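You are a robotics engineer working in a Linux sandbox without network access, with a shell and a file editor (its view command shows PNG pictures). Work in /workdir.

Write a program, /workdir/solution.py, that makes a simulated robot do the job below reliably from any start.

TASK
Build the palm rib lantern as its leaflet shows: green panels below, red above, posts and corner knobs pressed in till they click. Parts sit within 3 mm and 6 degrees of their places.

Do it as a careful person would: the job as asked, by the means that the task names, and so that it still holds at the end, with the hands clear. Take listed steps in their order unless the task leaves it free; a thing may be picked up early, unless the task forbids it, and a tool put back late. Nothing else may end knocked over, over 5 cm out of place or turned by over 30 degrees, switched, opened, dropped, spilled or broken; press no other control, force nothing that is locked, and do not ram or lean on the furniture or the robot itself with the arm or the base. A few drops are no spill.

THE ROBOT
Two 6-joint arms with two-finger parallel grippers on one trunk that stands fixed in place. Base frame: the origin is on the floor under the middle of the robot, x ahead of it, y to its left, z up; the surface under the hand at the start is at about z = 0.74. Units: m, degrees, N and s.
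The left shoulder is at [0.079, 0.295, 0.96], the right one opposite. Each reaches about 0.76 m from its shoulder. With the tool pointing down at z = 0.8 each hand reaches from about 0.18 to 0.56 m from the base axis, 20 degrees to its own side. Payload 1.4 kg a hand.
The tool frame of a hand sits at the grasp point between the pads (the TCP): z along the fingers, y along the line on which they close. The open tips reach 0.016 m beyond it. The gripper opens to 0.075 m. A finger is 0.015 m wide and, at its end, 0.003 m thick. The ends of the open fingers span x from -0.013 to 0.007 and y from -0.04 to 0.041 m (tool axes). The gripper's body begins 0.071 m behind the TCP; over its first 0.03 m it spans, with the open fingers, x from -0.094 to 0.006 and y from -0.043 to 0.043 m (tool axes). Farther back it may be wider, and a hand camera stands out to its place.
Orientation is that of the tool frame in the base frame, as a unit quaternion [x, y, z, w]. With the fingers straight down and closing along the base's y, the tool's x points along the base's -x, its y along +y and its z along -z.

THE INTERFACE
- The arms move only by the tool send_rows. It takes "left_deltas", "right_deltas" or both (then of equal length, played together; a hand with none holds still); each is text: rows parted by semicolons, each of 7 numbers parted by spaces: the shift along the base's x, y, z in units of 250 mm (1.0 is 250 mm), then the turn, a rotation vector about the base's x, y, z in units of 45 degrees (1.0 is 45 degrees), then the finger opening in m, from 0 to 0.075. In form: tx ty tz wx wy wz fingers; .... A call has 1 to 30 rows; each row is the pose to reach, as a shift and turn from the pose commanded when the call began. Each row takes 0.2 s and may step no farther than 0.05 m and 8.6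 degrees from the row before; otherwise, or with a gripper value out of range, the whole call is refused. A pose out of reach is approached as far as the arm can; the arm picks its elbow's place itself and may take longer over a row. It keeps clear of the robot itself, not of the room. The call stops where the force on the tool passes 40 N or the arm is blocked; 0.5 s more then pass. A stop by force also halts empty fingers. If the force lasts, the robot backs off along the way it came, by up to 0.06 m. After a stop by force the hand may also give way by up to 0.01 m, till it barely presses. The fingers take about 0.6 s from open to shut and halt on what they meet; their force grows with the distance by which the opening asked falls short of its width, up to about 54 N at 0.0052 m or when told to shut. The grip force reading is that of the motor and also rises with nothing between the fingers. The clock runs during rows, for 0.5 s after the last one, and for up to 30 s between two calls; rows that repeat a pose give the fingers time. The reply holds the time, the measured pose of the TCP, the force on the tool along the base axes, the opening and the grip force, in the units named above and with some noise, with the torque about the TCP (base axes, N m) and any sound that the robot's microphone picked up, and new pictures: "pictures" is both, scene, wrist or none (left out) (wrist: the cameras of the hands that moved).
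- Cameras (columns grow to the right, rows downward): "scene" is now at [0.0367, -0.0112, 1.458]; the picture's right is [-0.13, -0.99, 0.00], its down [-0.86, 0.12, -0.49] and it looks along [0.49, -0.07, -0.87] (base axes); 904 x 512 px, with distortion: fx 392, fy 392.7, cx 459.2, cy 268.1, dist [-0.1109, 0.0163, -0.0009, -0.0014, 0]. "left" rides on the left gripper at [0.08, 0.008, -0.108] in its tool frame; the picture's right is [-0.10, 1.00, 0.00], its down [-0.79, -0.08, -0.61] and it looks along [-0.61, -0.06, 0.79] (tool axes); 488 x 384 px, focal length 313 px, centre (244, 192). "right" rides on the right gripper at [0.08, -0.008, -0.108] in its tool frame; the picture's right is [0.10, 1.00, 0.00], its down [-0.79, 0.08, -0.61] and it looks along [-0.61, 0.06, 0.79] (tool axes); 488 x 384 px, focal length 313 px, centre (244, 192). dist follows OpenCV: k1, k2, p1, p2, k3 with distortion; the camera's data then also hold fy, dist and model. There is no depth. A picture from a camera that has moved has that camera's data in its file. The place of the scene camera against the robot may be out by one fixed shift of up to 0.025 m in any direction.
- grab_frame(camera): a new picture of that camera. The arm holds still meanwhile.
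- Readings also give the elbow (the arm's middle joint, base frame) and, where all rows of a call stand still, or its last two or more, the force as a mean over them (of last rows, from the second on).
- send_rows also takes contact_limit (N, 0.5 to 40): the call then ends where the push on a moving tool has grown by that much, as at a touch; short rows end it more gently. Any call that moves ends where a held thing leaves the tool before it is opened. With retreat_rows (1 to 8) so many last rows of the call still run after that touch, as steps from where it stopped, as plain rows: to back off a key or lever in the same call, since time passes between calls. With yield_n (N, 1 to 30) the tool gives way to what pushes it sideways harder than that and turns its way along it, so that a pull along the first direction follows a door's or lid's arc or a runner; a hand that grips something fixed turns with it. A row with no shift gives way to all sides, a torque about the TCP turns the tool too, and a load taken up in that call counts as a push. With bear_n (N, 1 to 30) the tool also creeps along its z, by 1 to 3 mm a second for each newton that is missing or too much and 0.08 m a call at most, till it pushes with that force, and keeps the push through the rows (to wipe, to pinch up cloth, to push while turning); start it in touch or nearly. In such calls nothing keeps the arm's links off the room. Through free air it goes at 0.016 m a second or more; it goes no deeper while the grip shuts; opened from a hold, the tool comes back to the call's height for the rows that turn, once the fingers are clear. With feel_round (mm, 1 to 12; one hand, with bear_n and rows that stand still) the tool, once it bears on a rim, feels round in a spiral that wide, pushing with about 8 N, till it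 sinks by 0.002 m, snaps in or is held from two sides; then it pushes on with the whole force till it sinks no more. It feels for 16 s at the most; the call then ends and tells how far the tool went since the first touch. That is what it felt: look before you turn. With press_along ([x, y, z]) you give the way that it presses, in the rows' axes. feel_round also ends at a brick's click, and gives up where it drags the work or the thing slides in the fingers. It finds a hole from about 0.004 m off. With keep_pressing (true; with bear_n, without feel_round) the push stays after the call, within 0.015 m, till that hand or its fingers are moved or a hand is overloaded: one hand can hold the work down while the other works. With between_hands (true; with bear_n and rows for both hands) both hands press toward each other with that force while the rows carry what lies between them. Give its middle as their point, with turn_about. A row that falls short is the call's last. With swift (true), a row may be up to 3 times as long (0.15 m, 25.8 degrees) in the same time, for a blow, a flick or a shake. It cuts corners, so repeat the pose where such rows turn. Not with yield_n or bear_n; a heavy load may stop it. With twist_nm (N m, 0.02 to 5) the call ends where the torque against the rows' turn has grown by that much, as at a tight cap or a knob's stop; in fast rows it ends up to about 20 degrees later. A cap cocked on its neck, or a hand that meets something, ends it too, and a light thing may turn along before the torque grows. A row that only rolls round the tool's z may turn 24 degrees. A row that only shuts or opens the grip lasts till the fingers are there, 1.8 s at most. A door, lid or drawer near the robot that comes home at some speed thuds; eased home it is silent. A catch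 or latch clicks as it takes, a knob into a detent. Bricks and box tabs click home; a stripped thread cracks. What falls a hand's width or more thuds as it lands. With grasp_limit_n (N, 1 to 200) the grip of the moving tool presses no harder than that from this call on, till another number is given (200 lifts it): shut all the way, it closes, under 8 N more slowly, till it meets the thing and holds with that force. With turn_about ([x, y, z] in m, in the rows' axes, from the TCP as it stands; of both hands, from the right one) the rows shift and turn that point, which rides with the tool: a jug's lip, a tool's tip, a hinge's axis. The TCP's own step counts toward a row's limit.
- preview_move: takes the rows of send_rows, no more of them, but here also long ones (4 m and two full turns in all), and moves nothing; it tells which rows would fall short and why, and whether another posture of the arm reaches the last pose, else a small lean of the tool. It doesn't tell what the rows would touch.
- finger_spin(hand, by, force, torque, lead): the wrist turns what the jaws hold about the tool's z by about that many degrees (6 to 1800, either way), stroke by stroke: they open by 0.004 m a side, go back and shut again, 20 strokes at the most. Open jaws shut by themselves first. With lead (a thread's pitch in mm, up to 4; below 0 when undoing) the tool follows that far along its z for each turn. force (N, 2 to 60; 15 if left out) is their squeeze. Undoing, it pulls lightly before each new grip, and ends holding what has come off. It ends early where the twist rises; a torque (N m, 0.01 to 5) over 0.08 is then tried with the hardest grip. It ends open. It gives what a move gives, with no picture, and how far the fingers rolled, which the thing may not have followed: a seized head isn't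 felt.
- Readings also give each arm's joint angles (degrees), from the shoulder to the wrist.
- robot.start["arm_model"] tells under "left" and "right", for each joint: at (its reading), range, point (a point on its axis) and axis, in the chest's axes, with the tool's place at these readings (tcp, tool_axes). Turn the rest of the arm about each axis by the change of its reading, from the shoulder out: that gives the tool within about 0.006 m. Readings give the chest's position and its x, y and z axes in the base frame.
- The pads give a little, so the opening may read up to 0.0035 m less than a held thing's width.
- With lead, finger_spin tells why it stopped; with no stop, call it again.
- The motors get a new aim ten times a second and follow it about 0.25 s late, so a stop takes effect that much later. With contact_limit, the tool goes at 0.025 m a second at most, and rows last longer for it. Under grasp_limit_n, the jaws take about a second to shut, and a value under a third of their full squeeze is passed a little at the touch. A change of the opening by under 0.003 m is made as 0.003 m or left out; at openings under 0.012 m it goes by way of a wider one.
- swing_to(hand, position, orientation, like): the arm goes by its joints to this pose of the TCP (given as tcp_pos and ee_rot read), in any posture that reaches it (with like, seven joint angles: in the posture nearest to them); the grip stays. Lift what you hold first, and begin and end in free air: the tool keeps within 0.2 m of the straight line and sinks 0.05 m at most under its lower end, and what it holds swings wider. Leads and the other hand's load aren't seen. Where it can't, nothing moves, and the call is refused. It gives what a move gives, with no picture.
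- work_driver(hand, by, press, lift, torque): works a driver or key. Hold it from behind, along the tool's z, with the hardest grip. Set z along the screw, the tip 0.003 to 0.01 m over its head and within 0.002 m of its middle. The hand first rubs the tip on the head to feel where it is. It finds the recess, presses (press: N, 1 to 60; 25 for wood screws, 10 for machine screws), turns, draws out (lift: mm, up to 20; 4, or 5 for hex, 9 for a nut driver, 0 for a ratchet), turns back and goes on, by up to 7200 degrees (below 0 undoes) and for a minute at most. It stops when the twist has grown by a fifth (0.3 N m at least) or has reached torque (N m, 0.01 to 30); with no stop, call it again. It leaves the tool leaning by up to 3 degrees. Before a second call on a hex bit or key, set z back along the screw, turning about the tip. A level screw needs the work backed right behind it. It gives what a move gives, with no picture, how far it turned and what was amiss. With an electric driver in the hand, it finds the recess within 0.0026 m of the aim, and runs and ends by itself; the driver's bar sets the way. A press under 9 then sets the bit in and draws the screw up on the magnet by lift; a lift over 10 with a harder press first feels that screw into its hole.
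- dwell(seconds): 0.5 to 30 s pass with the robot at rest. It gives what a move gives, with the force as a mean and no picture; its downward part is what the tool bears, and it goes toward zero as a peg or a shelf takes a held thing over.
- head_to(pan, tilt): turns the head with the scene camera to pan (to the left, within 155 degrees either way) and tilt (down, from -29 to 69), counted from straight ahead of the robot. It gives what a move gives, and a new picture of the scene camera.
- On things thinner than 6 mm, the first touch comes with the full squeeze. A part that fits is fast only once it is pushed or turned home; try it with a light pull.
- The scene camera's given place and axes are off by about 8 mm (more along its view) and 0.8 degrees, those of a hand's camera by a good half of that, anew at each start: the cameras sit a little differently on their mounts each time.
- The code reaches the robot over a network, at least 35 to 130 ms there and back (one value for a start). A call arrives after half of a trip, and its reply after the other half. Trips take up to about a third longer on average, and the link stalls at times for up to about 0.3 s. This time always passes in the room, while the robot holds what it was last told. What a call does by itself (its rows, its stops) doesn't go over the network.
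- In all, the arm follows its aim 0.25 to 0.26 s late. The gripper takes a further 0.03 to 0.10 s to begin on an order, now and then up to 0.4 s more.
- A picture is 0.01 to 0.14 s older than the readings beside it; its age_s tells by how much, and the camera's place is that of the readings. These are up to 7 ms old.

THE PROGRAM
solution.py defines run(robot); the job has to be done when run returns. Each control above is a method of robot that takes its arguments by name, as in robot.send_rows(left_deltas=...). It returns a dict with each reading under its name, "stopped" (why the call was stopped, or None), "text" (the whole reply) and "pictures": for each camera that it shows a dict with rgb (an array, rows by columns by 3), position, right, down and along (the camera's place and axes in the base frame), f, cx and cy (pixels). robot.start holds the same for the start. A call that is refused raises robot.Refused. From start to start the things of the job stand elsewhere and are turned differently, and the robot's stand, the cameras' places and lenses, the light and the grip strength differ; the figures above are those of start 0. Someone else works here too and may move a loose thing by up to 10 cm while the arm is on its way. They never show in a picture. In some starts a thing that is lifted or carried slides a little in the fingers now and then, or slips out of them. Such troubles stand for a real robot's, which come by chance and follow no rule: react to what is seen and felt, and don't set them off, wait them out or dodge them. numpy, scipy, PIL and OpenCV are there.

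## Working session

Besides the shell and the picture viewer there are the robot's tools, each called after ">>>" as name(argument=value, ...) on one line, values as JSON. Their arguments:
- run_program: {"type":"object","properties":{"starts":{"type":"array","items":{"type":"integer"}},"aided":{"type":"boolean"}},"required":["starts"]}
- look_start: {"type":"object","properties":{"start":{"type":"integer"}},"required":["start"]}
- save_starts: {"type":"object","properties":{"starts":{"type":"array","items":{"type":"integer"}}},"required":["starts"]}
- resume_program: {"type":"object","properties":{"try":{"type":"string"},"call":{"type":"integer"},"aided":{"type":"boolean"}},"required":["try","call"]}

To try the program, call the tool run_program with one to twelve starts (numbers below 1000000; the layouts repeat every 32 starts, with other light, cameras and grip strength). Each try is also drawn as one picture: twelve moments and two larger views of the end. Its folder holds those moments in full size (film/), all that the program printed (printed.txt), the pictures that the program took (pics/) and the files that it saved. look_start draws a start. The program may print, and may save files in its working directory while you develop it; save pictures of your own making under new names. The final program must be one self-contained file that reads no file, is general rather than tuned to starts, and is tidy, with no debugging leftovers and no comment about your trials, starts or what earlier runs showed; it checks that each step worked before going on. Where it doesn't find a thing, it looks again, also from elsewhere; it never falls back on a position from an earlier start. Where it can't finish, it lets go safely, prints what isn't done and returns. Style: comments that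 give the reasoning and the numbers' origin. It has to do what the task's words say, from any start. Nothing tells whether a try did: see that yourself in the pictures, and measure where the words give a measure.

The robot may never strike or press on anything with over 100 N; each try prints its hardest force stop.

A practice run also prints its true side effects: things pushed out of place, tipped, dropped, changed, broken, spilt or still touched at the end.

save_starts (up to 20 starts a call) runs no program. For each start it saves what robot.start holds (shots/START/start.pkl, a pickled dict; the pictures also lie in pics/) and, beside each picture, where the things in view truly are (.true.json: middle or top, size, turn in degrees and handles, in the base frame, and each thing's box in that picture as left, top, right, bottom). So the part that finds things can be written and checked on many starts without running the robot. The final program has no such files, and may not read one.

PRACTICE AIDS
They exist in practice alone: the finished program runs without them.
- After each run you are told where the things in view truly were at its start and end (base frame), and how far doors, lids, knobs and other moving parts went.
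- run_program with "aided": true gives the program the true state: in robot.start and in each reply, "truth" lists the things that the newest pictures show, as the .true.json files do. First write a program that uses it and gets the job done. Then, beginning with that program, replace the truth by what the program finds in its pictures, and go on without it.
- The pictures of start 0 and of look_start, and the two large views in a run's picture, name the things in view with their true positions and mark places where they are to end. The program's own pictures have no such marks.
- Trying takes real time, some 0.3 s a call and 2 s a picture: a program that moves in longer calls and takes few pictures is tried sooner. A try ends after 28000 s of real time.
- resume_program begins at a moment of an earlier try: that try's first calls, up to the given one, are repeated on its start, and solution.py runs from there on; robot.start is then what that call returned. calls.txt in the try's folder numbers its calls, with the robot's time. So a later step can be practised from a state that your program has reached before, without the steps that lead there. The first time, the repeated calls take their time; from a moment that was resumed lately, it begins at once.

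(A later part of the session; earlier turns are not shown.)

```bash
cd /workdir; cat src/p4*.py
```

```text
# ---------------------------------------------------------------------------- the world's model

class Estimate:
    """Something with unknowns in the filter; slots says where they lie in its state."""

    def __init__(self, world, deviations):
        self.world = world
        self.slots = slice(len(world.covariance), len(world.covariance) + len(deviations))
        world.covariance = np.pad(world.covariance, (0, len(deviations)))
        world.estimates.append(self)
        self.loosen(deviations)

    def loosen(self, deviations):
        self.world.covariance[self.slots, self.slots] += np.diag(np.square(deviations))

    def forget(self, deviations):
        self.world.covariance[self.slots] = self.world.covariance[:, self.slots] = 0
        self.loosen(deviations)


class Thing(Estimate):
    """A rigid thing that rides on its parent: a rack, the base, a hand, a finger's arm or nothing."""

    def __init__(self, world, kind, local, deviations, parent=None):
        super().__init__(world, deviations)
        self.kind, self.local, self.parent = kind, local, parent
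        world.things.append(self)

    @property
    def pose(self):
        return self.local if self.parent is None else self.parent.pose @ self.local

    def jacobian(self):
        """(6, states): the twist of the pose, about the base origin, per error of the state."""
        out = np.zeros((6, len(self.world.covariance))) if self.parent is None else self.parent.jacobian()
        out[:, self.slots] += adjoint(self.pose)
        return out

    def correct(self, change):
        self.local = self.local @ nudge(change)

    def hand_over(self, parent):
        """Gives the thing another parent, and keeps what is known of where it is."""
        pose, before = self.pose, self.jacobian()
        change = np.eye(len(self.world.covariance))
        change[self.slots] = adjoint(inverse(pose)) @ (before if parent is None else before - parent.jacobian())
        self.world.covariance = change @ self.world.covariance @ change.T
        self.parent, self.local = parent, pose if parent is None else inverse(parent.pose) @ pose

    def loosen_about(self, frame, deviations):
        """Allows for a further twist, with these deviations in the axes of the given pose."""
        root = adjoint(inverse(self.pose) @ frame) * deviations
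        self.world.covariance[self.slots, self.slots] += root @ root.T

    def put(self, parent, local, deviations):
        self.parent, self.local = parent, local
        self.forget(deviations)


class Camera(Estimate):
    """A camera whose given pose is off by an unknown twist; it rides on an arm or on the head."""

    def __init__(self, world, deviations, arm=None):
        super().__init__(world, deviations)
        self.arm, self.error, self.given = arm, np.eye(4), np.eye(4)

    @property
    def pose(self):
        pose = self.given @ self.error
        return pose if self.arm is None else self.arm.pose @ pose

    def jacobian(self):
        out = np.zeros((6, len(self.world.covariance))) if self.arm is None else self.arm.jacobian()
        out[:, self.slots] += adjoint(self.pose)
        return out

    def correct(self, change):
        self.error = self.error @ nudge(change)


class Linkage(Estimate):
    """Where an arm's tool truly is.

    Each true joint angle is its reading plus an offset, a sag that grows with the load, backlash
    on the side that it came from, and a small drift that fades as the arm moves on.  The arm's
    stand also leans and sits a little off.  The priors are the spread seen in calibrations.
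    """

    SAG, BACKLASH = np.array([0, 0.05, 0.05, 0.5, 0.6, 0]), np.array([0.12, 0.02, 0, 0.01, 0.01, 0.02])
    DRIFT = np.array([0.04, 0.04, 0.04, 0.06, 0.06, 0.06])
    DEVIATIONS = np.r_[[1.8, 1, 1, 2.5, 2.5, 2.5], [0, 0.08, 0.08, 0.3, 0.5, 0], [0.05] + [0.03] * 5, DRIFT,
                       spread(4 * MM, [0.7, 0.7, 0])]

    def __init__(self, world, side):
        super().__init__(world, self.DEVIATIONS)
        self.side, self.sign = side, SIDES[side]
        self.errors = np.r_[np.zeros(6), self.SAG, self.BACKLASH, np.zeros(6)]
        self.shoulder = self.leaning = shift(*SHOULDER * [1, self.sign, 1])
        self.read, self.slack = None, np.zeros(6)
        self.camera = Camera(world, spread([3.2 * MM, 3.2 * MM, 6.5 * MM], 0.27), self)
        self.fingers = [Thing(world, kind, np.eye(4), np.zeros(6), self) for kind in FINGERS.values()]

    def error_terms(self, joints, slack):
        return np.hstack([np.eye(6), np.diag(gravity_torques(self.sign, joints)), np.diag(slack), np.eye(6)])

    def reading_for(self, joints):
        return joints - self.error_terms(joints, np.zeros(6)) @ self.errors

    def pose_at(self, joints):
        return self.stand @ tool_pose(self.sign, joints)

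    def joints_at(self, pose):
        return joints_for(self.sign, inverse(self.stand) @ pose)

    def as_read(self, joints):
        """Like reading_for(), but rough and for many postures at once."""
        return joints - self.joints + self.read

    def room(self, joints):
        """Degrees left to the nearest end of a joint's range, which holds for its reading."""
        return joint_room(self.as_read(joints))

    def correct(self, change):
        self.errors = self.errors + change[:24]
        self.leaning = self.leaning @ nudge(change[24:])
        self.stand = self.leaning @ inverse(self.shoulder)
        self.joints = self.read + self.error_terms(self.read, self.slack) @ self.errors
        self.pose = self.pose_at(self.joints)

    def jacobian(self):
        out = np.zeros((6, len(self.world.covariance)))
        by_joint = adjoint(self.stand) @ joint_twists(self.sign, self.joints)
        out[:, self.slots] = np.c_[by_joint @ np.radians(self.error_terms(self.read, self.slack)), adjoint(self.leaning)]
        return out

    def take_readings(self, reply):
        self.opening = reply[self.side + "_opening"]
        for side, finger in zip(FINGERS, self.fingers):
            finger.local = shift(y=side * self.opening / 2)
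        axes = Rotation.from_quat(reply[self.side + "_ee_rot"]).as_matrix()
        self.take_pose(reply[self.side + "_tcp_pos"], axes, np.delete(reply[self.side + "_joint angles"], 2))

    def take_pose(self, position, axes, coarse_joints):
        """The joints are worked out from the tool's pose, which is given with more digits."""
        self.read_pose = shift(*position)
        self.read_pose[:3, :3] = axes
        read = joints_for(self.sign, self.read_pose)
        if not joint_room(read) > -5:
            read = coarse_joints
        if self.read is not None:
            moved = read - self.read
            self.slack = np.clip(self.slack - moved / self.BACKLASH[0], -1, 1)
            self.fade(np.exp(-np.maximum(np.abs(moved) - 0.12, 0).sum() / 25))  # 0.12: the readings' rounding
        self.read = read
        self.correct(np.zeros(30))

    def fade(self, kept, deviations=DRIFT):
        """Keeps only this share of what was known of the drift."""
        drift, kept = slice(self.slots.start + 18, self.slots.start + 24), kept * np.ones(6)
        self.errors = self.errors * np.r_[np.ones(18), kept]
        self.world.covariance[drift] *= kept[:, None]
        self.world.covariance[:, drift] *= kept
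        self.world.covariance[drift, drift] += np.diag((1 - kept ** 2) * deviations ** 2)


class World:
    """One extended Kalman filter over the robot's errors and the poses of all things."""

    # What the shapes' models and the pictures' edges cannot be trusted below.
    FLOOR = np.diag(spread(0.15 * MM, 0.08) ** 2)

    def __init__(self):
        self.covariance, self.estimates, self.things = np.zeros((0, 0)), [], []
        self.rng = np.random.default_rng(0)

    def relative(self, thing, other):
        """Jacobian and covariance of a thing's twist, in its own axes, against something else."""
        jacobian = adjoint(inverse(thing.pose)) @ (thing.jacobian() - other.jacobian())
        return jacobian, jacobian @ self.covariance @ jacobian.T

    def steer(self, thing, other, twist, information, pull):
        """Moves all estimates to agree with a sighting of the thing, off by about this twist against
        the other.  Returns by how much the covariance may shrink for it."""
        measured = inverse(other.pose) @ thing.pose @ nudge(twist)
        total = np.zeros(len(self.covariance))
        for _ in range(3):  # the first errors are degrees, too large for one linear step
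            jacobian, covariance = self.relative(thing, other)
            gain = self.covariance @ jacobian.T @ np.linalg.inv(np.eye(6) + information @ (covariance + self.FLOOR))
            left = twist_of(inverse(thing.pose) @ other.pose @ measured)
            change = gain @ (pull + information @ (left + jacobian @ total - twist)) - total
            total += change
            for estimate in self.estimates:
                estimate.correct(change[estimate.slots])
        return gain @ information @ (jacobian @ self.covariance)

    def absorb(self, *sighting):
        shrunk = self.covariance - self.steer(*sighting)
        self.covariance = (shrunk + shrunk.T) / 2

    def snapshot(self):
        return self.covariance.copy(), [dict(vars(estimate)) for estimate in self.estimates]

    def restore(self, snapshot):
        self.covariance = snapshot[0].copy()
        for estimate, fields in zip(self.estimates, snapshot[1]):
            vars(estimate).update(fields)

    def observe(self, thing, picture, camera, enough=0.55, doubt=np.inf):
        """Fits a thing in a picture and learns from it if enough of its edges fit.

        Returns the share that fits, or None if too little of the thing should be in view, or if its
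        edges are more pixels in doubt than given.
        """
        outline = Outline(thing, self.things, picture, camera.pose)
        covariance = self.relative(thing, camera)[1] + self.FLOOR
        if not outline.telling() or outline.doubt(covariance) > doubt:
            return None
        seen, twist = inverse(camera.pose) @ thing.pose, np.zeros(6)
        if outline.doubt(covariance) > 1.5 and outline.bold.sum() >= 4:
            twist = outline.search(picture, seen, covariance, self.rng)
            # What hides what is worked out anew, with all else moved as that find suggests.
            before, firm = self.snapshot(), np.linalg.inv(self.FLOOR)
            self.steer(thing, camera, twist, firm, firm @ twist)
            outline = Outline(thing, self.things, picture, camera.pose)
            self.restore(before)
            if not outline.telling():
                return None
        twist, information, pull, share = outline.fit(picture, seen, covariance, twist)
        if twist @ np.linalg.solve(covariance, twist) > 60:  # far beyond what was thought possible
            share = 0.0
        if share >= enough:
            self.absorb(thing, camera, twist, information, pull)
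        return share

    def evidence(self, thing, picture, camera):
        """How much more the picture's colours are as with the thing than as without it, from -1 to 1.

        None if it would make next to no difference.
        """
        cloud, eye = thing.kind.cloud, camera.pose[:3, 3]
        points = carry(thing.pose, cloud + 0.2 * (cloud.mean(0) - cloud))
        way, own, _ = first_hits([thing], eye, points)
        other_way, other, _ = first_hits([known for known in self.things if known is not thing], eye, points)
        other, seen = np.where(other < 0, BLUE, other), carry(inverse(camera.pose), points)
        tells = (way < other_way) & (own != other) & picture.shows(picture.project(seen))
        tells &= ~behind_balls(picture.blinds, eye, points)
        if tells.mean() < 0.1:
            return None
        with_it, without = picture.shares_at(seen[tells], own[tells], other[tells])
        return (with_it - without).mean()

    def locate(self, thing, rests, picture, camera, area, enough=0.55, shunned=()):
        """Looks all over the area, but for the shunned places, for a thing on the table; True if it is there."""
        before = self.snapshot()
        known = [other for other in self.things if other is not thing]
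        tried = []
        guesses = [(score, pose) for score, pose in propose(thing.kind, rests, picture, camera.pose, known, area)
                   if score > 0.25 and all(length(pose[:3, 3] - place) > 0.015 for place in shunned)]
        for score, pose in guesses[:4]:
            # The guess says where it is for this camera; where it is on the table is left open.
            level = adjoint(inverse(pose) @ shift(*pose[:3, 3]))
            thing.put(None, pose, np.zeros(6))
            self.covariance[thing.slots, thing.slots] = level @ np.diag(on_table(0.1, 4 * (len(rests) > 1)) ** 2) @ level.T
            back = np.linalg.inv(level)
            self.absorb(thing, camera, np.zeros(6), back.T @ np.diag([1, 1, 0, 0, 0, 0]) @ back / (4 * MM) ** 2, np.zeros(6))
            share = self.observe(thing, picture, camera)
            if share is None:  # mostly hidden, so the colours alone must do
                share = 0.55 * (score > 0.6)
            if share >= enough:
                tried.append((share + score, self.snapshot()))
            self.restore(before)
        if tried:
            self.restore(max(tried, key=lambda pair: pair[0])[1])
        return bool(tried)


def on_table(metres, degrees):
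    """Deviations of a thing that stands on the table, so can only slide and turn."""
    return spread([metres, metres, 0.1 * MM], [0.05, 0.05, degrees])


def upright(kind):
    """The ways in which a kind can stand, in steps of 7.5 degrees."""
    return turn("z", np.arange(-180, 180, 7.5) / kind.turns)[::kind.turns] if kind.turns else np.eye(4)[None]


def fallen(kind):
    """The ways in which a part can come to rest after a fall; only the round ones may stay standing."""
    step = 7.5 if kind.turns else 20
    lying = turn("z", np.arange(0, 180 if kind in PANELS.values() else 360, step)) @ LYING[kind]
    return lying if kind.turns else np.vstack([upright(kind), lying])
```

```bash
cd /workdir; cat src/p5*.py
```

```text
# -------------------------------------------------------------------------------------- motion

def between(start, end, shares):
    """Poses on the straight way from one pose to another."""
    poses = shift(*(start[:3, 3] + np.outer(shares, end[:3, 3] - start[:3, 3])).T)
    whole = Rotation.from_matrix(end[:3, :3] @ start[:3, :3].T).as_rotvec()
    poses[:, :3, :3] = Rotation.from_rotvec(np.outer(shares, whole)).as_matrix() @ start[:3, :3]
    return poses


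def ease(share):
    return 0.15 * share + 0.85 * share ** 2 * (3 - 2 * share)


def step_sizes(poses):
    """Metres and degrees from each pose to the next."""
    steps = twist_of(inverse(poses[:-1]) @ poses[1:])
    return length(steps[:, :3]), np.degrees(length(steps[:, 3:]))


class Arm(Linkage):
    """Moves one arm by true poses: it plans round the things and undoes the readings' errors."""

    # Swung out to the side, clear of the scene camera's view and of the other arm.
    PARKED = np.array([-60.0, -10, 100, 80, 90, 0])
    # Shoulder, elbow and wrist with the hand drawn up high over all things.
    RAISED = np.array([-8.0, 75, 75])
    # Shoulder and elbow are shaken against each other, so that the tool itself hardly moves.
    SHAKE = np.array([1, 1, -1, 1, 1, 1])
    # N m per radian, from the torques read against the joints' lag while pressing.
    STIFFNESS = np.array([80, 80, 80, 10, 10, 10])

    def __init__(self, bench, side):
        super().__init__(bench, side)
        self.bench, self.other, self.held, self.held_width = bench, None, None, 0.0
        self.take_readings(bench.robot.start)
        self.camera.given = inverse(self.read_pose) @ Picture(bench.robot.start["pictures"][side]).given
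        self.command, self.grip, self.astray = self.read_pose, self.opening, False
        self.lead = np.zeros(6)  # how far the joints' command has been found to need to run ahead
        self.stops = []  # the tool's poses at which it has been stopped; later plans shun them

    # ---- room

    def gaps(self, joints, opening=None, skip=(), load=None, others=None, higher=0.0):
        """The least gap to anything, for each row of true joint angles and with the arm so much higher.

        load is a kind and its pose in the tool frame, to be carried along.  others are the postures
        of the other arm to allow for, if not the present one.
        """
        joints = np.atleast_2d(joints)
        opening = self.opening if opening is None else opening
        hand = bare = hand_balls(self.sign, opening)
        if load:
            hand = np.vstack([hand, np.c_[carry(load[1], load[0].cloud), np.zeros(len(load[0].cloud))]])
        links = link_balls(self.sign, joints)
        points = np.concatenate([carry(self.pose_at(joints), hand[:, :3]), carry(self.stand, links[:, :10, :3])], 1)
        flat = np.asfortranarray(points.reshape(-1, 3) + higher * Z)
        deck = DECK.gaps(self.stand, flat)
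        gaps = np.minimum(flat[:, 2] - TABLE, deck)
        for thing in self.world.things:
            if len(thing.kind.blocks) and thing not in skip and thing is not self.held:
                gaps = np.minimum(gaps, thing.kind.gaps(thing.pose, flat))
        gaps = (gaps.reshape(len(joints), -1) - np.r_[hand[:, 3], links[0, :10, 3]]).min(1)
        close = deck.reshape(len(joints), -1)[:, :len(bare)].min(1) < FAR
        if close.any():
            gaps[close] = np.minimum(gaps[close], self.leeway(self.as_read(joints[close]), opening, higher))
        return np.minimum(gaps, self.apart(joints, others))

    def leeway(self, commands, opening, higher=0.0):
        """How much nearer to itself the robot would let the hand come, for each row of commanded joints."""
        hand = hand_balls(self.sign, opening)
        points = carry(tool_pose(self.sign, commands), hand[:, :3]) + higher * Z
        gaps = KEEP_OUT.gaps(np.eye(4), points.reshape(-1, 3)).reshape(len(commands), -1) - hand[:, 3]
        return gaps.min(1) - KEEP_OUT_GAP

    def apart(self, joints, others=None):
        """The gap to the other arm alone."""
        links = link_balls(self.sign, joints)
        others = link_balls(self.other.sign, self.other.joints if others is None else others).reshape(-1, 4)
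        gaps = length(links[:, :, None, :3] - others[:, :3]) - links[:, :, None, 3] - others[:, 3]
        return np.minimum(gaps.min((1, 2)) - 0.005, FAR)

    def blinds(self):
        """Balls over all of the arm but the fingers, whose shape is known better."""
        hand = hand_balls(self.sign, 0.0)
        hand = np.vstack([hand[hand[:, 3] > 0], np.array(box([-80, -45, -10], [-35, 0, 35], [-88], [25])) * MM])
        links = link_balls(self.sign, self.joints)[:10]
        return np.vstack([np.c_[carry(self.pose, hand[:, :3]), hand[:, 3]], links])

    def load(self):
        return self.held and (self.held.kind, self.held.local)

    def route(self, goal, margin):
        """Corners of a way in joint space to the goal that keeps the margin, except near its ends."""
        start = self.joints
        ends = self.gaps([start, goal], load=self.load())
        places = self.pose_at(np.array([start, goal]))[:, :3, 3]

        def clear(a, b):
            path = a + np.outer(np.linspace(0, 1, 2 + int(np.abs(b - a).max() / 1.5)), b - a)
            away = length(self.pose_at(path)[:, None, :3, 3] - places)
            needed = np.minimum((ends - 1.5 * MM + 0.15 * away).min(1), margin)
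            return all((self.gaps(path[k::5], load=self.load()) >= needed[k::5]).all() for k in (2, 0, 3, 1, 4) if k < len(path))

        def onward(tree):
            """Steps to try from a tree of ways: up from its root at first, then at random from any end."""
            root = tree[0][0]
            for k in (1, 2, 3, 4):
                yield tree[0], self.joints_at(shift(z=0.04 * k) @ self.pose_at(root))
                yield tree[0], np.r_[root[0], root[1:4] + k / 4 * (self.RAISED - root[1:4]), root[4:]]
            for _ in range(120):
                way = tree[rng.integers(len(tree))]
                step = rng.normal(0, [20, 12, 15, 20, 15, 25]) + np.r_[0, (self.RAISED - way[-1][1:4]) / 2, 0, 0]
                yield way, way[-1] + rng.uniform(0.15, 1) * step

        def straightened(corners):
            for k in range(len(corners) - 1, 1, -1):
                if clear(corners[0], corners[k]):
                    return [corners[k]] + straightened(corners[k:])
            return corners[1:2] and corners[1:2] + straightened(corners[1:])

        if clear(start, goal):
            return [goal]
        outs, ins, rng = [[start]], [[goal]], self.world.rng
        for steps in zip(onward(outs), onward(ins)):
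            for (way, end), tree, others in zip(steps, (outs, ins), (ins, outs)):
                if self.room(end) > 1 and clear(way[-1], end):
                    tree.append(way + [end])
                    for other in sorted(others, key=lambda other: length(other[-1] - end))[:3]:
                        if clear(end, other[-1]):
                            out, into = (tree[-1], other) if tree is outs else (other, tree[-1])
                            return straightened(out + into[::-1])
        if margin > 0.015:
            return self.route(goal, margin / 2)
        raise Trouble(f"no clear way for the {self.side} arm")

    # ---- moves

    def send(self, poses, grip=None, pressing=False, **options):
        """Plays commanded poses as rows, and returns whether all were played.

        Only a hand that is pressing may be stopped on the way.
        """
        self.grip = float(np.clip(self.grip if grip is None else grip, 0, 0.075))
        for first in range(0, len(poses), 30):
            part = np.array([self.command, *poses[first:first + 30]])
            turns = Rotation.from_matrix(part[1:, :3, :3] @ self.command[:3, :3].T).as_rotvec(degrees=True)
            rows = np.c_[(part[1:, :3, 3] - self.command[:3, 3]) / 0.25, turns / 45, np.full(len(turns), self.grip)]
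            text = "; ".join(" ".join(f"{value:.6f}" for value in row) for row in rows)
            reply = self.bench.call("send_rows", **{self.side + "_deltas": text}, **options)
            stopped = reply["stopped"] or next((reply[key] for key in reply if "out of reach" in key), None)
            self.command = self.left_at(part, stopped) if stopped else part[-1]
            if stopped:
                self.astray, self.lead = True, np.zeros(6)
                self.other.astray |= bool(reply["stopped"])
                break
        self.check_hold()
        self.other.check_hold()
        if stopped:
            self.stops.append(self.pose)
            if not pressing:
                raise Trouble(f"the {self.side} arm did not get all the way ({stopped})")
        return not stopped

    def left_at(self, poses, message):
        """About where the command is after a call that ended early: a row that falls short leaves it
        as far on as it could get, and a stop leaves it at the reading."""
        short = re.search(r"row (\d+).*short by ([\d.]+) m", str(message))
        if not short:
            return self.read_pose
        row = poses[int(short[1]) - 1:][:2]
        return between(*row, [max(1 - float(short[2]) / max(step_sizes(row)[0][0], MM), 0)])[0]

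    def check_hold(self):
        # The pads give, so the opening reads up to 3.5 mm under the width.
        if self.held and not -4 * MM < self.opening - self.held_width < 2 * MM:
            part, self.held = self.held, None
            part.hand_over(None)
            self.bench.lose(part, dropped=True)
            raise Trouble(f"the fingers stand {self.opening / MM:.0f} mm apart, so do not hold the {part.kind.name}")

    def regain(self):
        """Ties the command to a known pose again, which only swing_to takes.  Needs free air."""
        if self.astray:
            self.bench.call("swing_to", hand=self.side, position=self.command[:3, 3].tolist(),
                            orientation=Rotation.from_matrix(self.command[:3, :3]).as_quat().tolist())
            self.astray = False

    def command_for(self, joints):
        if self.room(joints) < -5:
            raise Trouble(f"out of the {self.side} arm's reach")
        return tool_pose(self.sign, self.reading_for(joints) + self.lead)

    def travel(self, goal, margin=0.03, grip=None):
        """Goes to these true joint angles through free air."""
        self.regain()
        self.lead = np.zeros(6)
        start, poses = joints_for(self.sign, self.command), []
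        for corner in self.route(goal, margin):
            corner = self.reading_for(corner)
            for count in itertools.count(2):
                # Easing in and out, and a pause at each corner, keep the lagging arm on its way.
                share = np.linspace(0, 1, count)
                leg = tool_pose(self.sign, start + np.outer(ease(share), corner - start))
                metres, degrees = step_sizes(leg)
                if metres.max() < 0.046 and degrees.max() < 8.2 and metres[-1] < 0.012:
                    break
            start, poses = corner, poses + list(leg[1:]) + [leg[-1]]
        # For half a second after a brisk stop the hand can be degrees from its reading.
        self.send(poses + poses[-1:] * 2, grip)

    def glide(self, pose, step=0.01, **options):
        """Goes straight to a true pose, by so many metres a row."""
        end = self.command_for(self.joints_at(pose))
        metres, degrees = step_sizes(np.array([self.command, end]))
        count = int(max(metres[0] / step, degrees[0] / 4)) + 1
        self.send(between(self.command, end, ease(np.r_[1:count + 1, count, count] / count)), **options)

    def set_grip(self, opening, **options):
        self.send([self.command] * 2, grip=opening, **options)

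    def miss(self, pose, points):
        """How far points of the tool are from where they would be at this pose; height counts less."""
        return length((carry(self.pose, points) - carry(pose, points)) * [1, 1, 0.4]).max()

    def strain(self, force, read):
        """How far the joints' commands must run ahead of their readings for the tool to push so hard.

        The wrist is so soft that a command straight down would bend it and shove the work aside.
        """
        wrench = np.r_[force, np.cross(tool_pose(self.sign, read)[:3, 3], force)]
        return np.degrees(joint_twists(self.sign, read).T @ wrench / self.STIFFNESS)

    def pulse(self, force):
        """Pushes with a force that swells and ebbs in one call, as a strained arm at rest counts as
        blocked.  False if the robot cuts it short."""
        swell = np.r_[1:11, 10:-1:-1, 0] / 10
        joints = joints_for(self.sign, self.command) + np.outer(swell, self.strain(force, self.read))
        return self.send(tool_pose(self.sign, joints), pressing=True)

    def shiver(self, poses, amplitudes, push=0.0):
        """Goes along true poses with the joints' commands shaken to and fro by so many degrees, and
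        bearing down with so many newtons.

        Friction holds each joint up to 0.6 degrees short of its command.  A shake of that size frees
        them all and hardly shows at the tool.
        """
        joints = self.joints_at(poses)
        if self.room(joints).min() < -5:
            raise Trouble(f"out of the {self.side} arm's reach")
        shake = np.outer(amplitudes * np.resize([1, 1, -1, -1], len(poses)), self.SHAKE)
        joints = joints + self.reading_for(joints[-1]) - joints[-1] + self.lead + self.strain(-push * Z, self.read)
        self.send(tool_pose(self.sign, np.vstack([joints + shake, joints[-1]])))
        # The shake leaves the backlash somewhere in the middle.
        self.slack = np.zeros(6)
        self.fade([0.7, 0.9, 0.9, 0.9, 0.9, 0.9], np.maximum(self.DRIFT, 0.7 * self.BACKLASH))
        self.correct(np.zeros(30))

    def settle(self, pose, points, within, tries=4):
        """Brings the tool to a true pose close by.  Every move ends with a chance error of about half
        a millimetre, so only a part of what a dying shake leaves is added to the next command."""
        for attempt in range(tries):
            if self.miss(pose, points) < within:
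                return
            if attempt:
                self.lead = np.clip(self.lead + 0.4 * (self.joints_at(pose) - self.joints), -0.5, 0.5)
            elif self.miss(pose, points) > 0.006:
                self.glide(pose)
            self.shiver(np.array([pose] * 28), np.linspace(0.7, 0.1, 28))

    def park(self):
        if np.abs(self.joints - self.PARKED).max() > 8:
            self.travel(self.PARKED)
```

```bash
cd /workdir; cat src/p6*.py
```

```text
# ------------------------------------------------------------------------- looking at the bench

AREA = ((0.14, 0.80), (-0.72, 0.62))  # all of the table that the hands can reach
# How far the parts may stand off the middle of their seats.
IN_SEAT = {PANEL_RACK: spread([1 * MM, 0.6 * MM, 0.1 * MM], [1.2, 0.1, 0.3]), POST_RACK: spread(0.3 * MM, 0.3),
           BASE: spread([0.7 * MM, 0.7 * MM, 1.5 * MM], 0.7)}


class Seat:
    """A place for a kind of part, on a parent or on the table.

    entry is how far over it the part first meets something, and clicks whether it is pressed home.
    """

    def __init__(self, kind, parent, local, entry=0.0, clicks=False):
        self.kind, self.parent, self.local, self.entry, self.clicks = kind, parent, local, entry, clicks

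    @property
    def pose(self):
        return self.local if self.parent is None else self.parent.pose @ self.local


class Bench(World):
    """The robot at its table: it finds the kit, calibrates the arms and keeps track of all parts."""

    def __init__(self, robot):
        super().__init__()
        self.robot = robot
        self.arms = [Arm(self, side) for side in SIDES]
        self.arms[0].other, self.arms[1].other = self.arms[::-1]
        # The scene camera's stated errors, with the lean of the robot's stand on top.
        self.head = Camera(self, spread([15 * MM, 15 * MM, 20 * MM], 1.1))
        self.parts = []  # all that lies on the table or stands in a rack, and the racks
        self.lost = []  # those that are not where they were thought to be
        self.dropped = set()  # those of the lost that may have fallen over
        self.seats = []  # in the racks and in the lantern
        self.unclicked = {}  # parts that stand loose in the lantern, and how often each has been pressed
        self.empty_places = []  # where a close look has shown no thing of a kind, whatever the scene camera says
        self.sounds, self.faults = [], []
        self.wall = self.overview = self.shots = None
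        self.base = self.add(BASE)
        self.lose(self.base)

    def call(self, name, **arguments):
        reply = getattr(self.robot, name)(**arguments)
        for arm in self.arms:
            if arm.side + "_tcp_pos" in reply:
                arm.take_readings(reply)
        self.sounds.append(reply.get("heard", ""))
        return reply

    def park(self):
        """Swings the hands aside, the outer one first; one that holds a part only if something is missing."""
        for arm in sorted(self.arms, key=lambda arm: -arm.pose[1, 3] * arm.sign):
            if not arm.held or self.lost:
                arm.park()

    def take_picture(self, camera):
        name = "scene" if camera is self.head else camera.arm.side
        picture = Picture(self.call("grab_frame", camera=name)["pictures"][name])
        if camera is self.head:
            camera.given = picture.given
        else:  # a picture's axes are given more finely than the tool's, but its place has an offset of its own
            camera.arm.take_pose(camera.arm.read_pose[:3, 3], (picture.given @ inverse(camera.given))[:3, :3], camera.arm.read)
        picture.blinds = np.vstack([arm.blinds() for arm in self.arms if arm is not camera.arm])
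        return picture

    def look(self, cameras, *wanted):
        """Takes pictures and fits the things to them, the large and steady ones first.

        Returns for each of the wanted things whether it is there, or None where it is hidden.
        A thing is believed to have shifted or gone only after a pause and a second look.
        """
        steady = [thing for thing in self.of_kind(BASE, FRAME, POST_RACK, PANEL_RACK) if not isinstance(thing.parent, Arm)]
        first = [thing for thing in wanted if thing.kind in FINGERS.values() or thing in steady]
        for again in (False, True):
            self.shots = [(self.take_picture(camera), camera) for camera in cameras]
            before, found = self.snapshot(), {}
            for thing in dict.fromkeys(first + steady + list(wanted)):
                if thing in self.things and thing in wanted:
                    found[thing] = self.recognise(thing)
                elif thing in self.things:
                    # A corner of a thing that was not aimed at is easily mistaken, so it is not searched for.
                    self.fit_shots(thing, enough=0.8, doubt=4)
            if again or not {"shifted", "gone"} & set(found.values()):
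                return [None if found.get(thing) is None else found[thing] != "gone" for thing in wanted]
            self.restore(before)
            self.call("dwell", seconds=1)

    def fit_shots(self, thing, **options):
        return np.array([self.observe(thing, *shot, **options) for shot in self.shots], float)

    def mishaps(self, thing):
        """Moves a thing's estimate, in turn, to each of the ways in which it may have shifted."""
        before, holder = self.snapshot(), thing.parent
        held = isinstance(holder, Arm)
        if held or holder is self.base:
            # A post's long edges fit wherever it has slid to, so each height is tried by itself.
            for slide in np.arange(0, 0.031, 0.005):
                self.restore(before)
                if held:
                    pads = holder.pose @ shift(*GRIP_POINT)
                    thing.local = shift(*-slide * pads[2, :3] * [1, 0, 1]) @ thing.local
                    thing.loosen_about(pads, spread([3 * MM, 0.4 * MM, 3 * MM], [2, 6, 2]))
                else:  # a part in the lantern is guided, so can only stand too high
                    thing.local = shift(z=slide + 0.005) @ thing.local
                    thing.loosen(spread([0, 0, 2.5 * MM], 0))
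                yield
        else:
            (holder or thing).loosen_about(shift(*thing.pose[:3, 3]), on_table(0.012, 8))
            yield

    def recognise(self, thing):
        """Fits a thing in the last pictures: it is 'there', 'shifted' or 'gone', or hidden (None)."""
        before, height = self.snapshot(), thing.pose[2, 3]
        shares = self.fit_shots(thing)
        shown = ~np.isnan(shares)
        if not shown.any():
            return None
        held, share = isinstance(thing.parent, Arm), shares[shown].mean()
        # Pale wood before pale wood shows half of its edges; an empty place shows a third at the most.
        best = max(share + 0.08, 0.7), "there" if shares[shown].max() >= 0.4 else "gone", self.snapshot()
        if share < (0.92 if held else 0.8) and thing in self.parts:
            self.restore(before)
            if self.vouched_for(thing):
                return "there"
            for _ in self.mishaps(thing):
                share = np.nan_to_num(self.fit_shots(thing))[shown].mean()
                if share > best[0] and (held or thing.pose[2, 3] > height - 4 * MM):
                    best = share, "shifted", self.snapshot()
            self.restore(best[2])
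        return best[1]

    def vouched_for(self, thing):
        """Whether a base, of which only a sliver may show, has its posts or its frame where they belong."""
        witnesses = [part for part in self.things if part.parent is thing is self.base and part.kind in (POST, FRAME)]
        shares = np.array([self.fit_shots(part, enough=2, doubt=4) for part in witnesses])
        return not np.isnan(shares).all() and np.nanmean(shares) > 0.7  # one post alone can fit by the wrong ribs

    def of_kind(self, *kinds):
        return [thing for thing in self.parts if thing.kind in kinds]

    def add(self, kind, local=np.eye(4), deviations=np.zeros(6), parent=None):
        self.parts.append(Thing(self, kind, local, deviations, parent))
        return self.parts[-1]

    def lose(self, thing, dropped=False):
        if thing not in self.lost:
            self.lost.append(thing)
            self.things.remove(thing)
        if dropped and thing.kind in LYING:
            self.dropped.add(thing)

    def free_seats(self, kind, in_lantern):
        """The empty seats for a kind of part, either in the lantern or in its rack."""
        def taken(seat):
            return any(thing.parent is seat.parent and (thing.kind is kind or not in_lantern)
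                       and length(thing.local[:2, 3] - seat.local[:2, 3]) < 0.02 for thing in self.things)

        return [seat for seat in self.seats if seat.kind is kind and (seat.parent is self.base) == in_lantern and not taken(seat)]

    def back_in_seat(self, part, picture, camera):
        """Whether a lost part shows in its rack, or in the seat over which it was lost; it is then put there."""
        under = [seat for seat in self.free_seats(part.kind, True) if length(seat.pose[:2, 3] - part.pose[:2, 3]) < 0.02]
        for seat in self.free_seats(part.kind, False) + under:
            if seat.parent not in self.lost and (self.evidence(seat, picture, camera) or 0) > 0.25:
                part.put(seat.parent, seat.local, IN_SEAT[seat.parent.kind])
                self.things.append(part)
                if seat.clicks:
                    self.unclicked[part] = 0
                return True
        return False

    def find_on_table(self, thing, picture, camera, area, enough):
        """Whether a lost thing shows on the table, turned as nearly as can be as it was; it is then put there."""
        kind, contents = thing.kind, [part for part in self.things if part.parent is thing]
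        over = thing in self.dropped or kind in (POST, *PANELS.values())
        rests = fallen(kind) if over else turn("z", yaw_of(thing.pose)) @ upright(kind)
        shunned = [place for missed, place in self.empty_places if missed is kind and camera is self.head]
        others = [other for other in self.things if other not in contents]
        thing.kind, self.things = filled(kind, [(part.kind, part.local) for part in contents]), others + [thing]
        found = self.locate(thing, rests, picture, camera, area, enough, shunned)
        # How a fallen part lies shows only from close by, so the scene camera merely tells where to look.
        found = found and not (over and camera is self.head)
        thing.kind, self.things = kind, others + [thing] * found + contents
        return found

    def search_picture(self, picture, camera, area=AREA, clear_only=False):
        """Looks for the lost things.  Three quarters of a thing's edges can fit on another thing, so
        clear finds come first."""
        for enough, thing in itertools.product([0.85] if clear_only else [0.85, 0.55], self.lost[:]):
            if thing in self.lost and (self.back_in_seat(thing, picture, camera)
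                                       or self.find_on_table(thing, picture, camera, area, enough)):
                self.lost.remove(thing)
                self.dropped.discard(thing)

    def survey(self):
        """Finds the kit with the scene camera, with both arms out of the way."""
        self.park()
        self.call("head_to", pan=0, tilt=62)
        picture = self.overview = self.take_picture(self.head)
        rack = self.find_rack(PANEL_RACK, PANELS[GREEN], PANEL_SLOTS, picture)
        for slot in PANEL_SLOTS:
            self.add(self.weave(rack.pose @ slot, picture), slot, IN_SEAT[PANEL_RACK], rack)
            self.seats += [Seat(kind, rack, slot, SLOT_DEPTH) for kind in PANELS.values()]
        rack = self.find_rack(POST_RACK, POST, POST_SLOTS, picture)
        for slot in POST_SLOTS:
            self.add(POST, slot, IN_SEAT[POST_RACK], rack)
            self.seats.append(Seat(POST, rack, slot, SLOT_DEPTH))
        for kind in [FRAME, ROOF, CUP, CANDLE] + [KNOB] * 4:
            self.lose(self.add(kind))
        self.search_picture(picture, self.head, clear_only=True)
        self.fence(picture)
        Thing(self, DECK_FRONT, np.eye(4), np.zeros(6))  # no sooner: the camera's place was too little known

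    def find_rack(self, kind, contents, slots, picture):
        rack = self.add(filled(kind, [(contents, slot) for slot in slots]))
        if not self.locate(rack, upright(kind), picture, self.head, AREA):
            raise Trouble(f"the {kind.name} is not to be seen")
        rack.kind = kind
        return rack

    def weave(self, pose, picture):
        """The kind of the panel at this pose, by the colour of its weave."""
        points = carry(inverse(self.head.pose) @ pose, np.array(box(range(-36, 37, 4), [0], range(26, 44, 3))) * MM)
        green, red = (share.mean() for share in picture.shares_at(points, GREEN, RED))
        if max(green, red) < 0.15:
            raise Trouble("a slot of the panel rack shows no weave")
        return PANELS[GREEN if green > red else RED]

    def fence(self, picture):
        """Puts a wall where the bare table ends behind the kit: at the leaflet and at others' things.

        The table is scanned along rays from under the camera, as that is where tall things seem to lie.
        """
        xs, slopes, eye = np.arange(0.38, 0.90, 0.005), np.arange(-1.0, 1.0, 0.012), self.head.pose[:3, 3]
        ys = eye[1] + np.outer(xs - eye[0], slopes)
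        points = carry(inverse(self.head.pose), shift(xs[:, None], ys, TABLE)[..., :3, 3])
        layers = np.stack([picture.shares[BLUE], 1.0 - picture.covered(self.things, self.head.pose)])
        blue, shown = picture.shares_at(points, 0, 1, layers=layers)
        strange, found = shown * (1 - blue), np.full(len(slopes), len(xs) - 1)
        for i in range(len(xs) - 14, 3, -1):
            found[(blue[i - 4:i].mean(0) > 0.5) & (strange[i:i + 14].mean(0) > 0.85)] = i
        # The leaflet's foot is missed at its corners and behind the posts, so an end also counts
        # for 6 cm to either side, unless the table is seen to go on there.
        nearest = [found[max(j - 7, 0):j + 8].min() for j in range(len(slopes))]
        ends = [i if strange[i:i + 5, j].max() > 0.75 or blue[i:i + 10, j].mean() < 0.25 else found[j]
                for j, i in enumerate(nearest)]
        blocks, first = [], 0
        for j in range(1, len(slopes) + 1):
            if j == len(slopes) or np.ptp(ends[first:j + 1]) > 2:
                i = min(ends[first:j])
                x, span = xs[i] / MM, (ys[i, first] / MM - 4, ys[i, j - 1] / MM + 4)
                if x < 820:  # the leaflet leans back by more than 25 degrees
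                    blocks += [block((x, x + 100), span, (0, 60)), block((x + 25, x + 125), span, (60, 280))]
                first = j
        kind = obstacle("wall", blocks or [block((900, 1000), (-600, 600), (0, 280))])
        self.wall = self.wall or Thing(self, kind, shift(z=TABLE), np.zeros(6))
        self.wall.kind = kind

    def bare(self, points, ignoring=()):
        """Whether the last overview shows bare table at the points, or one of the ignored things."""
        picture = self.overview
        layers = np.maximum(picture.shares[BLUE], cv2.dilate(picture.covered(ignoring, self.head.pose), np.ones((5, 5))))
        return picture.shares_at(carry(inverse(self.head.pose), points), 0, layers=layers[None])[0] > 0.5

    def views(self, arm, target, distances, pitches=(-15, 45), aside=0.0, count=400):
        """Random true joint angles from which the arm's camera sees the target clear of the fingers."""
        def draw(low, high):
            return self.rng.uniform(low, high, count)

        heading = np.degrees(np.arctan2(target[1] - arm.sign * SHOULDER[1], target[0] - SHOULDER[0]))
        axes = pointing(heading + draw(-65, 65), draw(*pitches)) @ turn("x", draw(-15, 15))
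        mount = arm.camera.given @ arm.camera.error
        # The fingers fill the picture's lower half, so the target is put about 14 degrees above its middle.
        rays = np.c_[draw(-aside, aside), -0.25 + draw(0, aside / 2), np.ones(count)]
        aims = carry(mount, draw(*distances)[:, None] * unit(rays))
        joints = arm.joints_at(shift(*target) @ axes @ shift(*-aims.T))
        return joints[arm.room(joints) > 8]

    def calibrate(self, arm):
        """Shows the arm's camera the large parts from postures as unlike as can be."""
        arm.other.park()
        targets = [thing for thing in self.of_kind(BASE, FRAME, POST_RACK, PANEL_RACK) if thing not in self.lost
                   and (thing.kind is BASE or arm.sign * thing.pose[1, 3] > 0)]
        targets.sort(key=lambda thing: thing.kind is not BASE)
        visited, seen = [], 0
        for target in (targets * 14)[:14]:
            # At first the hand may be 4 cm from where it is thought to be.
            margin = 0.055 if seen < 2 else 0.03
            views = self.views(arm, target.pose[:3, 3] + 0.02 * Z, (0.2, 0.3))
            novelty = np.min([length(views - joints) for joints in visited], 0) if visited else -length(views[:, 4:] - [90, 0])
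            views = views[np.argsort(-novelty)[:60]]
            views = views[arm.gaps(views) >= margin] if len(views) else views
            if not len(views):
                continue
            visited.append(views[0])
            try:
                arm.travel(views[0], margin)
            except Trouble as trouble:
                print(f"Trouble: {trouble}.")
                continue
            self.shots = [(self.take_picture(arm.camera), arm.camera)]
            # The fingers, seen a few times, tie the camera to the tool.
            for finger in arm.fingers * (seen < 3):
                self.fit_shots(finger)
            # All else rests on these fits, so only good ones are learnt from.
            if self.fit_shots(target, enough=0.85)[0] >= 0.85:
                seen += 1
                for thing in self.of_kind(BASE, FRAME, POST_RACK, PANEL_RACK):
                    if thing is not target and thing not in self.lost:
                        self.fit_shots(thing, enough=0.85, doubt=4)
                if seen >= 3:
                    self.search_picture(*self.shots[0], clear_only=True)
            if seen == 7:
                break
        if seen < 5:
            raise Trouble(f"the {arm.side} hand's camera does not find the kit")
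```

```bash
cd /workdir; cat src/p7*.py
```

```text
# ------------------------------------------------------------------------------ choosing a grip

STANDOFF = 0.085  # from this far back the open hand's camera sees a part whole


def holds(points, pitches, best_pitch, width, play, cost=0.0, frame=np.eye(4)):
    """A family of grips: the tool's poses in the part's frame, their costs, widths and openings.

    points are where on the part the pads may close, across its y axis, with the fingers pitched as
    in pointing(); best_pitch is the pitch that suits the part's seat.  width lies between the pads,
    and play is how much wider they open.  Sizes are given in millimetres, in the frame that is given
    or else in the part's own.
    """
    rows = np.array([(*point, pitch, rank) for rank, point in enumerate(points) for pitch in pitches], float)
    return (frame @ shift(*rows[:, :3].T * MM) @ pointing(0, rows[:, 3]) @ shift(*-GRIP_POINT),
            cost + np.minimum(((rows[:, 3] - best_pitch) / 15) ** 2, 12) + 0.2 * rows[:, 4],
            np.full(len(rows), width * MM), np.full(len(rows), (width + play) * MM))


def righting_holds(aside, heights, width, play):
    """Grips that stand a lying part up: the hand swings by 90 degrees, all that the table leaves to it.

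    They lie a little aside of the part's axis, so that the fingertips clear the table.
    """
    return [holds([(-side * aside, 0, z) for z in heights], pitches, 0, width, play, cost=-5)
            for side, pitches in ((1, (58, 64, 70, 80)), (-1, (-42, -46, -52, -60)))]


class Handling:
    """How a kind of part is held and put in.

    The shutting pads may tip it on its edge by one of the leans, which adds to the hand's reach.
    It is first brought to hover over its seat's mouth, higher than it can have slid down between
    the pads, and may be let go as far over the seat as one of the drops.
    """

    def __init__(self, *families, squeeze=200, leans=(0,), hover=18, drops=(0,)):
        self.grips, self.costs, self.widths, self.openings = map(np.concatenate, zip(*families))
        self.squeeze, self.hover, self.drops = squeeze, hover * MM, np.array(drops) * MM
        self.leans = shift(z=15 * MM) @ turn("x", leans) @ shift(z=-15 * MM)
        self.lean_costs = np.abs(leans) / 5


# At 22 degrees the hand follows a lower panel farthest down between the posts.
PANEL_HOLDS = [holds([(0, 0, 53)], range(-10, 61, 5), 22, 6, 22)]
# A panel that lies flat is taken by its rails near one end, and passed to the other hand.
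PANEL_HOLDS += [holds([(42, 0, 9.8)], range(-20, 21, 10), 0, PANEL_HEIGHT, 14, cost=3,
                      frame=inverse(LYING[PANELS[GREEN]]) @ turn("z", heading)) for heading in (0, 180)]
HANDLING = {
    # The base is too wide for the hand, which takes it between the recess and an outer face.
    BASE: Handling(holds([(0, 49.2, 27.5), (0, -49.2, 27.5)], range(0, 41, 5), 12, 51.6, 14)),
    # Where there is no room round the cup, its wall is pinched; the flat pads span 2 mm of its curve.
    CUP: Handling(holds([(0, 0, 20)], range(-45, 56, 5), 12, 44.6, 20),
                  holds([(0, 19.8, 20), (0, -19.8, 20)], range(0, 41, 10), 20, 5, 14, cost=8),
                  squeeze=12, leans=(0, 10, -10), drops=(0, 3)),
    CANDLE: Handling(holds([(0, 0, 35)], range(-45, 56, 5), 12, 36, 20), *righting_holds(0, [33], 36, 20),
                     squeeze=25, leans=(0, 10, -10)),
    # At 10 degrees the fingertips are right under the wrist, which is best for pressing.
    POST: Handling(holds([(0, 0, 105), (0, 0, 92), (0, 0, 120)], range(0, 71, 5), 12, 18, 16),
                   *righting_holds(4, [105, 80], 18, 16), hover=36),
    # The rack's slots let a panel lean by 9 degrees, and each degree adds 4 mm to the reach.
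    PANELS[GREEN]: Handling(*PANEL_HOLDS, leans=(0, 7, -7), drops=range(0, 50, 8)),
    PANELS[RED]: Handling(*PANEL_HOLDS, leans=(0, 7, -7), drops=range(0, 20, 8)),
    FRAME: Handling(holds([(0, 57.35, 10.5), (0, -57.35, 10.5)], range(-10, 41, 5), 8, 35.3, 22)),
    # Grips off the middle are for a knob that stands close behind a rack, or at the end of the reach.
    # There the camera all but touches the table, and the centre of the knob's dome is kept 2.5 mm
    # inside the pads' ends, from which it would be squeezed out.
    KNOB: Handling(holds([(0, 0, 13), (0, 0, 16), (0, 0, 19)], range(-45, 51, 5), 12, 20.6, 18),
                   holds([(4, 0, 17)], range(0, 41, 5), 12, 20.6, 18, cost=2),
                   holds([(-2.5, 0, 17), (-1, 0, 19), (0.5, 0, 21)], range(50, 57), 12, 20.6, 11, cost=1),
                   *righting_holds(3, [13], 20.6, 14),
                   leans=(0, 10, -10, 20, -20, 25, -25, 30, -30), drops=(0, 3, 6)),
    ROOF: Handling(holds([(0, 0, 42)], range(-45, 61, 5), 12, 21, 24)),
}


def spins(kind):
    """The turns that leave a kind of part as it was."""
    return turn("z", np.arange(0, 360, 360 / (kind.turns or 24)))


def backed(tool, distances):
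    return tool[..., None, :, :] @ shift(z=-np.asarray(distances))


def raised(tool, heights):
    return shift(z=heights) @ tool[..., None, :, :]


def posture_costs(arm, paths):
    """For paths (..., n, 4, 4) of the tool: small where all joints stay far from their ends."""
    joints = arm.joints_at(paths)
    room = arm.room(joints).min(-1)
    twisted = np.nan_to_num((joints[..., 0, 4] - 90) ** 2 / 50 ** 2 + joints[..., 0, 5] ** 2 / 110 ** 2)
    costs = np.where(room > 1, (np.maximum(22 - room, 0) / 10) ** 2 + twisted, np.inf)
    for stop in arm.stops:
        # The squared difference of two sets of axes is about twice the squared angle between them.
        unlike = (((paths - stop)[..., :3, :] / [0.4, 0.4, 0.4, 0.03]) ** 2).sum((-1, -2)).min(-1)
        costs = costs + 5 * np.exp(-unlike / 2)
    return costs


def gap_cost(gap):
    """The hand arrives within about 2 mm, so less room than that is no room."""
    return np.inf if gap < 2.5 * MM else (max(0.012 - gap, 0) / 0.006) ** 2


def press_cost(arm, tool, opening):
    """A press takes a command up to 10 cm beyond the tool, which the robot must still think possible.

    Posts click at a command for 28 N at the most.
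    """
    read = arm.as_read(arm.joints_at(tool))
    command = read + arm.strain(-28 * Z, read)
    return 6 * max(step_up(arm.leeway(command[None], opening)[0], 0, -0.03), step_up(joint_room(command), 0, -5))


def cheapest(bounds, extra, limit=np.inf):
    """The least of bound + extra(index) over an array of bounds, with its index and extra's result."""
    best = (limit, None, None)
    for flat in np.argsort(bounds, axis=None):
        index = np.unravel_index(flat, bounds.shape)
        if bounds[index] >= best[0] - 0.15:
            break
        cost, result = extra(index, best[0] - bounds[index])
        if bounds[index] + cost < best[0]:
            best = (bounds[index] + cost, index, result)
    return best


def choose(arms, part, seats, limit=np.inf, turning=True):
    """The best way to take a part and put it on one of the seats, or None if none is under the limit.

    A plan holds the part, the arm, the tool's pose in the part's frame before the pads shut (take)
    and after (grip), the seat as turned for this grip, and how high over it the part is let go (drop).
    Without turning, the part ends on the seat as it is given.  A part that is held keeps its grip.
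    """
    handling, turns = HANDLING[part.kind], spins(part.kind)
    top = seats[0].entry + handling.hover
    grips, costs, widths, held = handling.grips, handling.costs, handling.widths, isinstance(part.parent, Arm)
    if held:
        arms, grips, costs, widths = [part.parent], inverse(part.local)[None], np.zeros(1), [part.parent.held_width]
    elif not turning:
        grips, costs, turns = np.vstack(turns[:, None] @ grips), np.tile(costs, len(turns)), turns[:1]
    tipped = np.vstack(turns @ handling.leans[:, None])
    takes = part.pose @ tipped @ grips[:, None]
    puts = (np.array([seat.pose for seat in seats])[:, None] @ turns)[None] @ grips[:, None, None]
    ways_in = backed(takes, np.linspace(0, STANDOFF, 5))
    ways_up = raised(takes, [0.015, 0.035])
    ways_down = raised(puts, np.linspace(0, top, 4))
    take_bounds = np.array([posture_costs(arm, np.concatenate([ways_in, ways_up], -3)) for arm in arms])
    take_bounds = np.zeros((1, 1, 1)) if held else take_bounds + np.repeat(handling.lean_costs, len(turns))
    put_bounds = np.array([posture_costs(arm, ways_down) for arm in arms])

    def both_ends(index, limit):
        arm, grip = arms[index[0]], index[1]
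        width, opening = widths[grip % len(widths)], handling.openings[grip % len(widths)]

        def gap(poses, opening, skip=()):
            """Brushing what lies under the hand does no harm, so room below it counts fourfold."""
            joints = arm.joints_at(poses)
            least = arm.gaps(joints, opening, skip, others=arm.PARKED).min() if arm.room(joints).min() > 0 else 0.0
            if not 0 < least < 0.012:
                return least
            return min(4 * least, arm.gaps(joints, opening, skip, others=arm.PARKED, higher=9 * MM).min())

        def take_cost(k, _):
            if held:
                return 0.0, None
            cost = gap_cost(gap(ways_in[grip][k], opening, [part]))
            return cost + gap_cost(gap(ways_up[grip][k], width, [part])) / 4 if cost < np.inf else cost, None

        def put_cost(k, _):
            best = (np.inf, 0.0)
            for drop in handling.drops:
                if drop / 0.02 < best[0]:
                    tool = shift(z=drop) @ puts[grip][k]
                    path = np.vstack([raised(tool, np.linspace(0, top - drop, 6)), backed(tool, [0.02, 0.04])])
                    best = min(best, (drop / 0.02 + gap_cost(gap(path, width + 8 * MM, [part])), drop))
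            pressed = seats[k[0]].clicks and best[0] < np.inf
            return best[0] + (press_cost(arm, puts[grip][k], width) if pressed else 0), best[1]

        def sifted(bounds, poses, opening):
            """Rules out, all at once, the poses at which the hand would be inside something."""
            bounds, left = bounds.copy(), bounds < limit + bounds.min()
            if left.any():
                bounds[left] += np.where(arm.gaps(arm.joints_at(poses[left]), opening, [part], others=arm.PARKED) > 0, 0, np.inf)
            return bounds

        bounds = take_bounds[index] if held else sifted(take_bounds[index], takes[grip], opening)
        take, spin, _ = cheapest(bounds, take_cost, limit + take_bounds[index].min())
        if spin is None:
            return np.inf, None
        bounds = sifted(put_bounds[index], shift(z=handling.drops[-1]) @ puts[grip], width + 8 * MM)
        put, where, drop = cheapest(bounds, put_cost, limit + put_bounds[index].min())
        if where is None:
            return np.inf, None
        goal, turned = seats[where[0]], turns[spin[0] % len(turns)]
        seat = Seat(goal.kind, goal.parent, goal.local @ turns[where[1]] @ inverse(turned), goal.entry, goal.clicks)
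        plan = SimpleNamespace(part=part, arm=arm, take=tipped[spin] @ grips[grip], grip=turned @ grips[grip],
                               width=width, opening=opening, seat=seat, drop=drop)
        return take + put - take_bounds[index].min() - put_bounds[index].min(), plan

    cost, _, plan = cheapest(costs + take_bounds.min(2) + put_bounds.min((2, 3)), both_ends, limit)
    if plan:
        plan.cost = cost
    return plan
```

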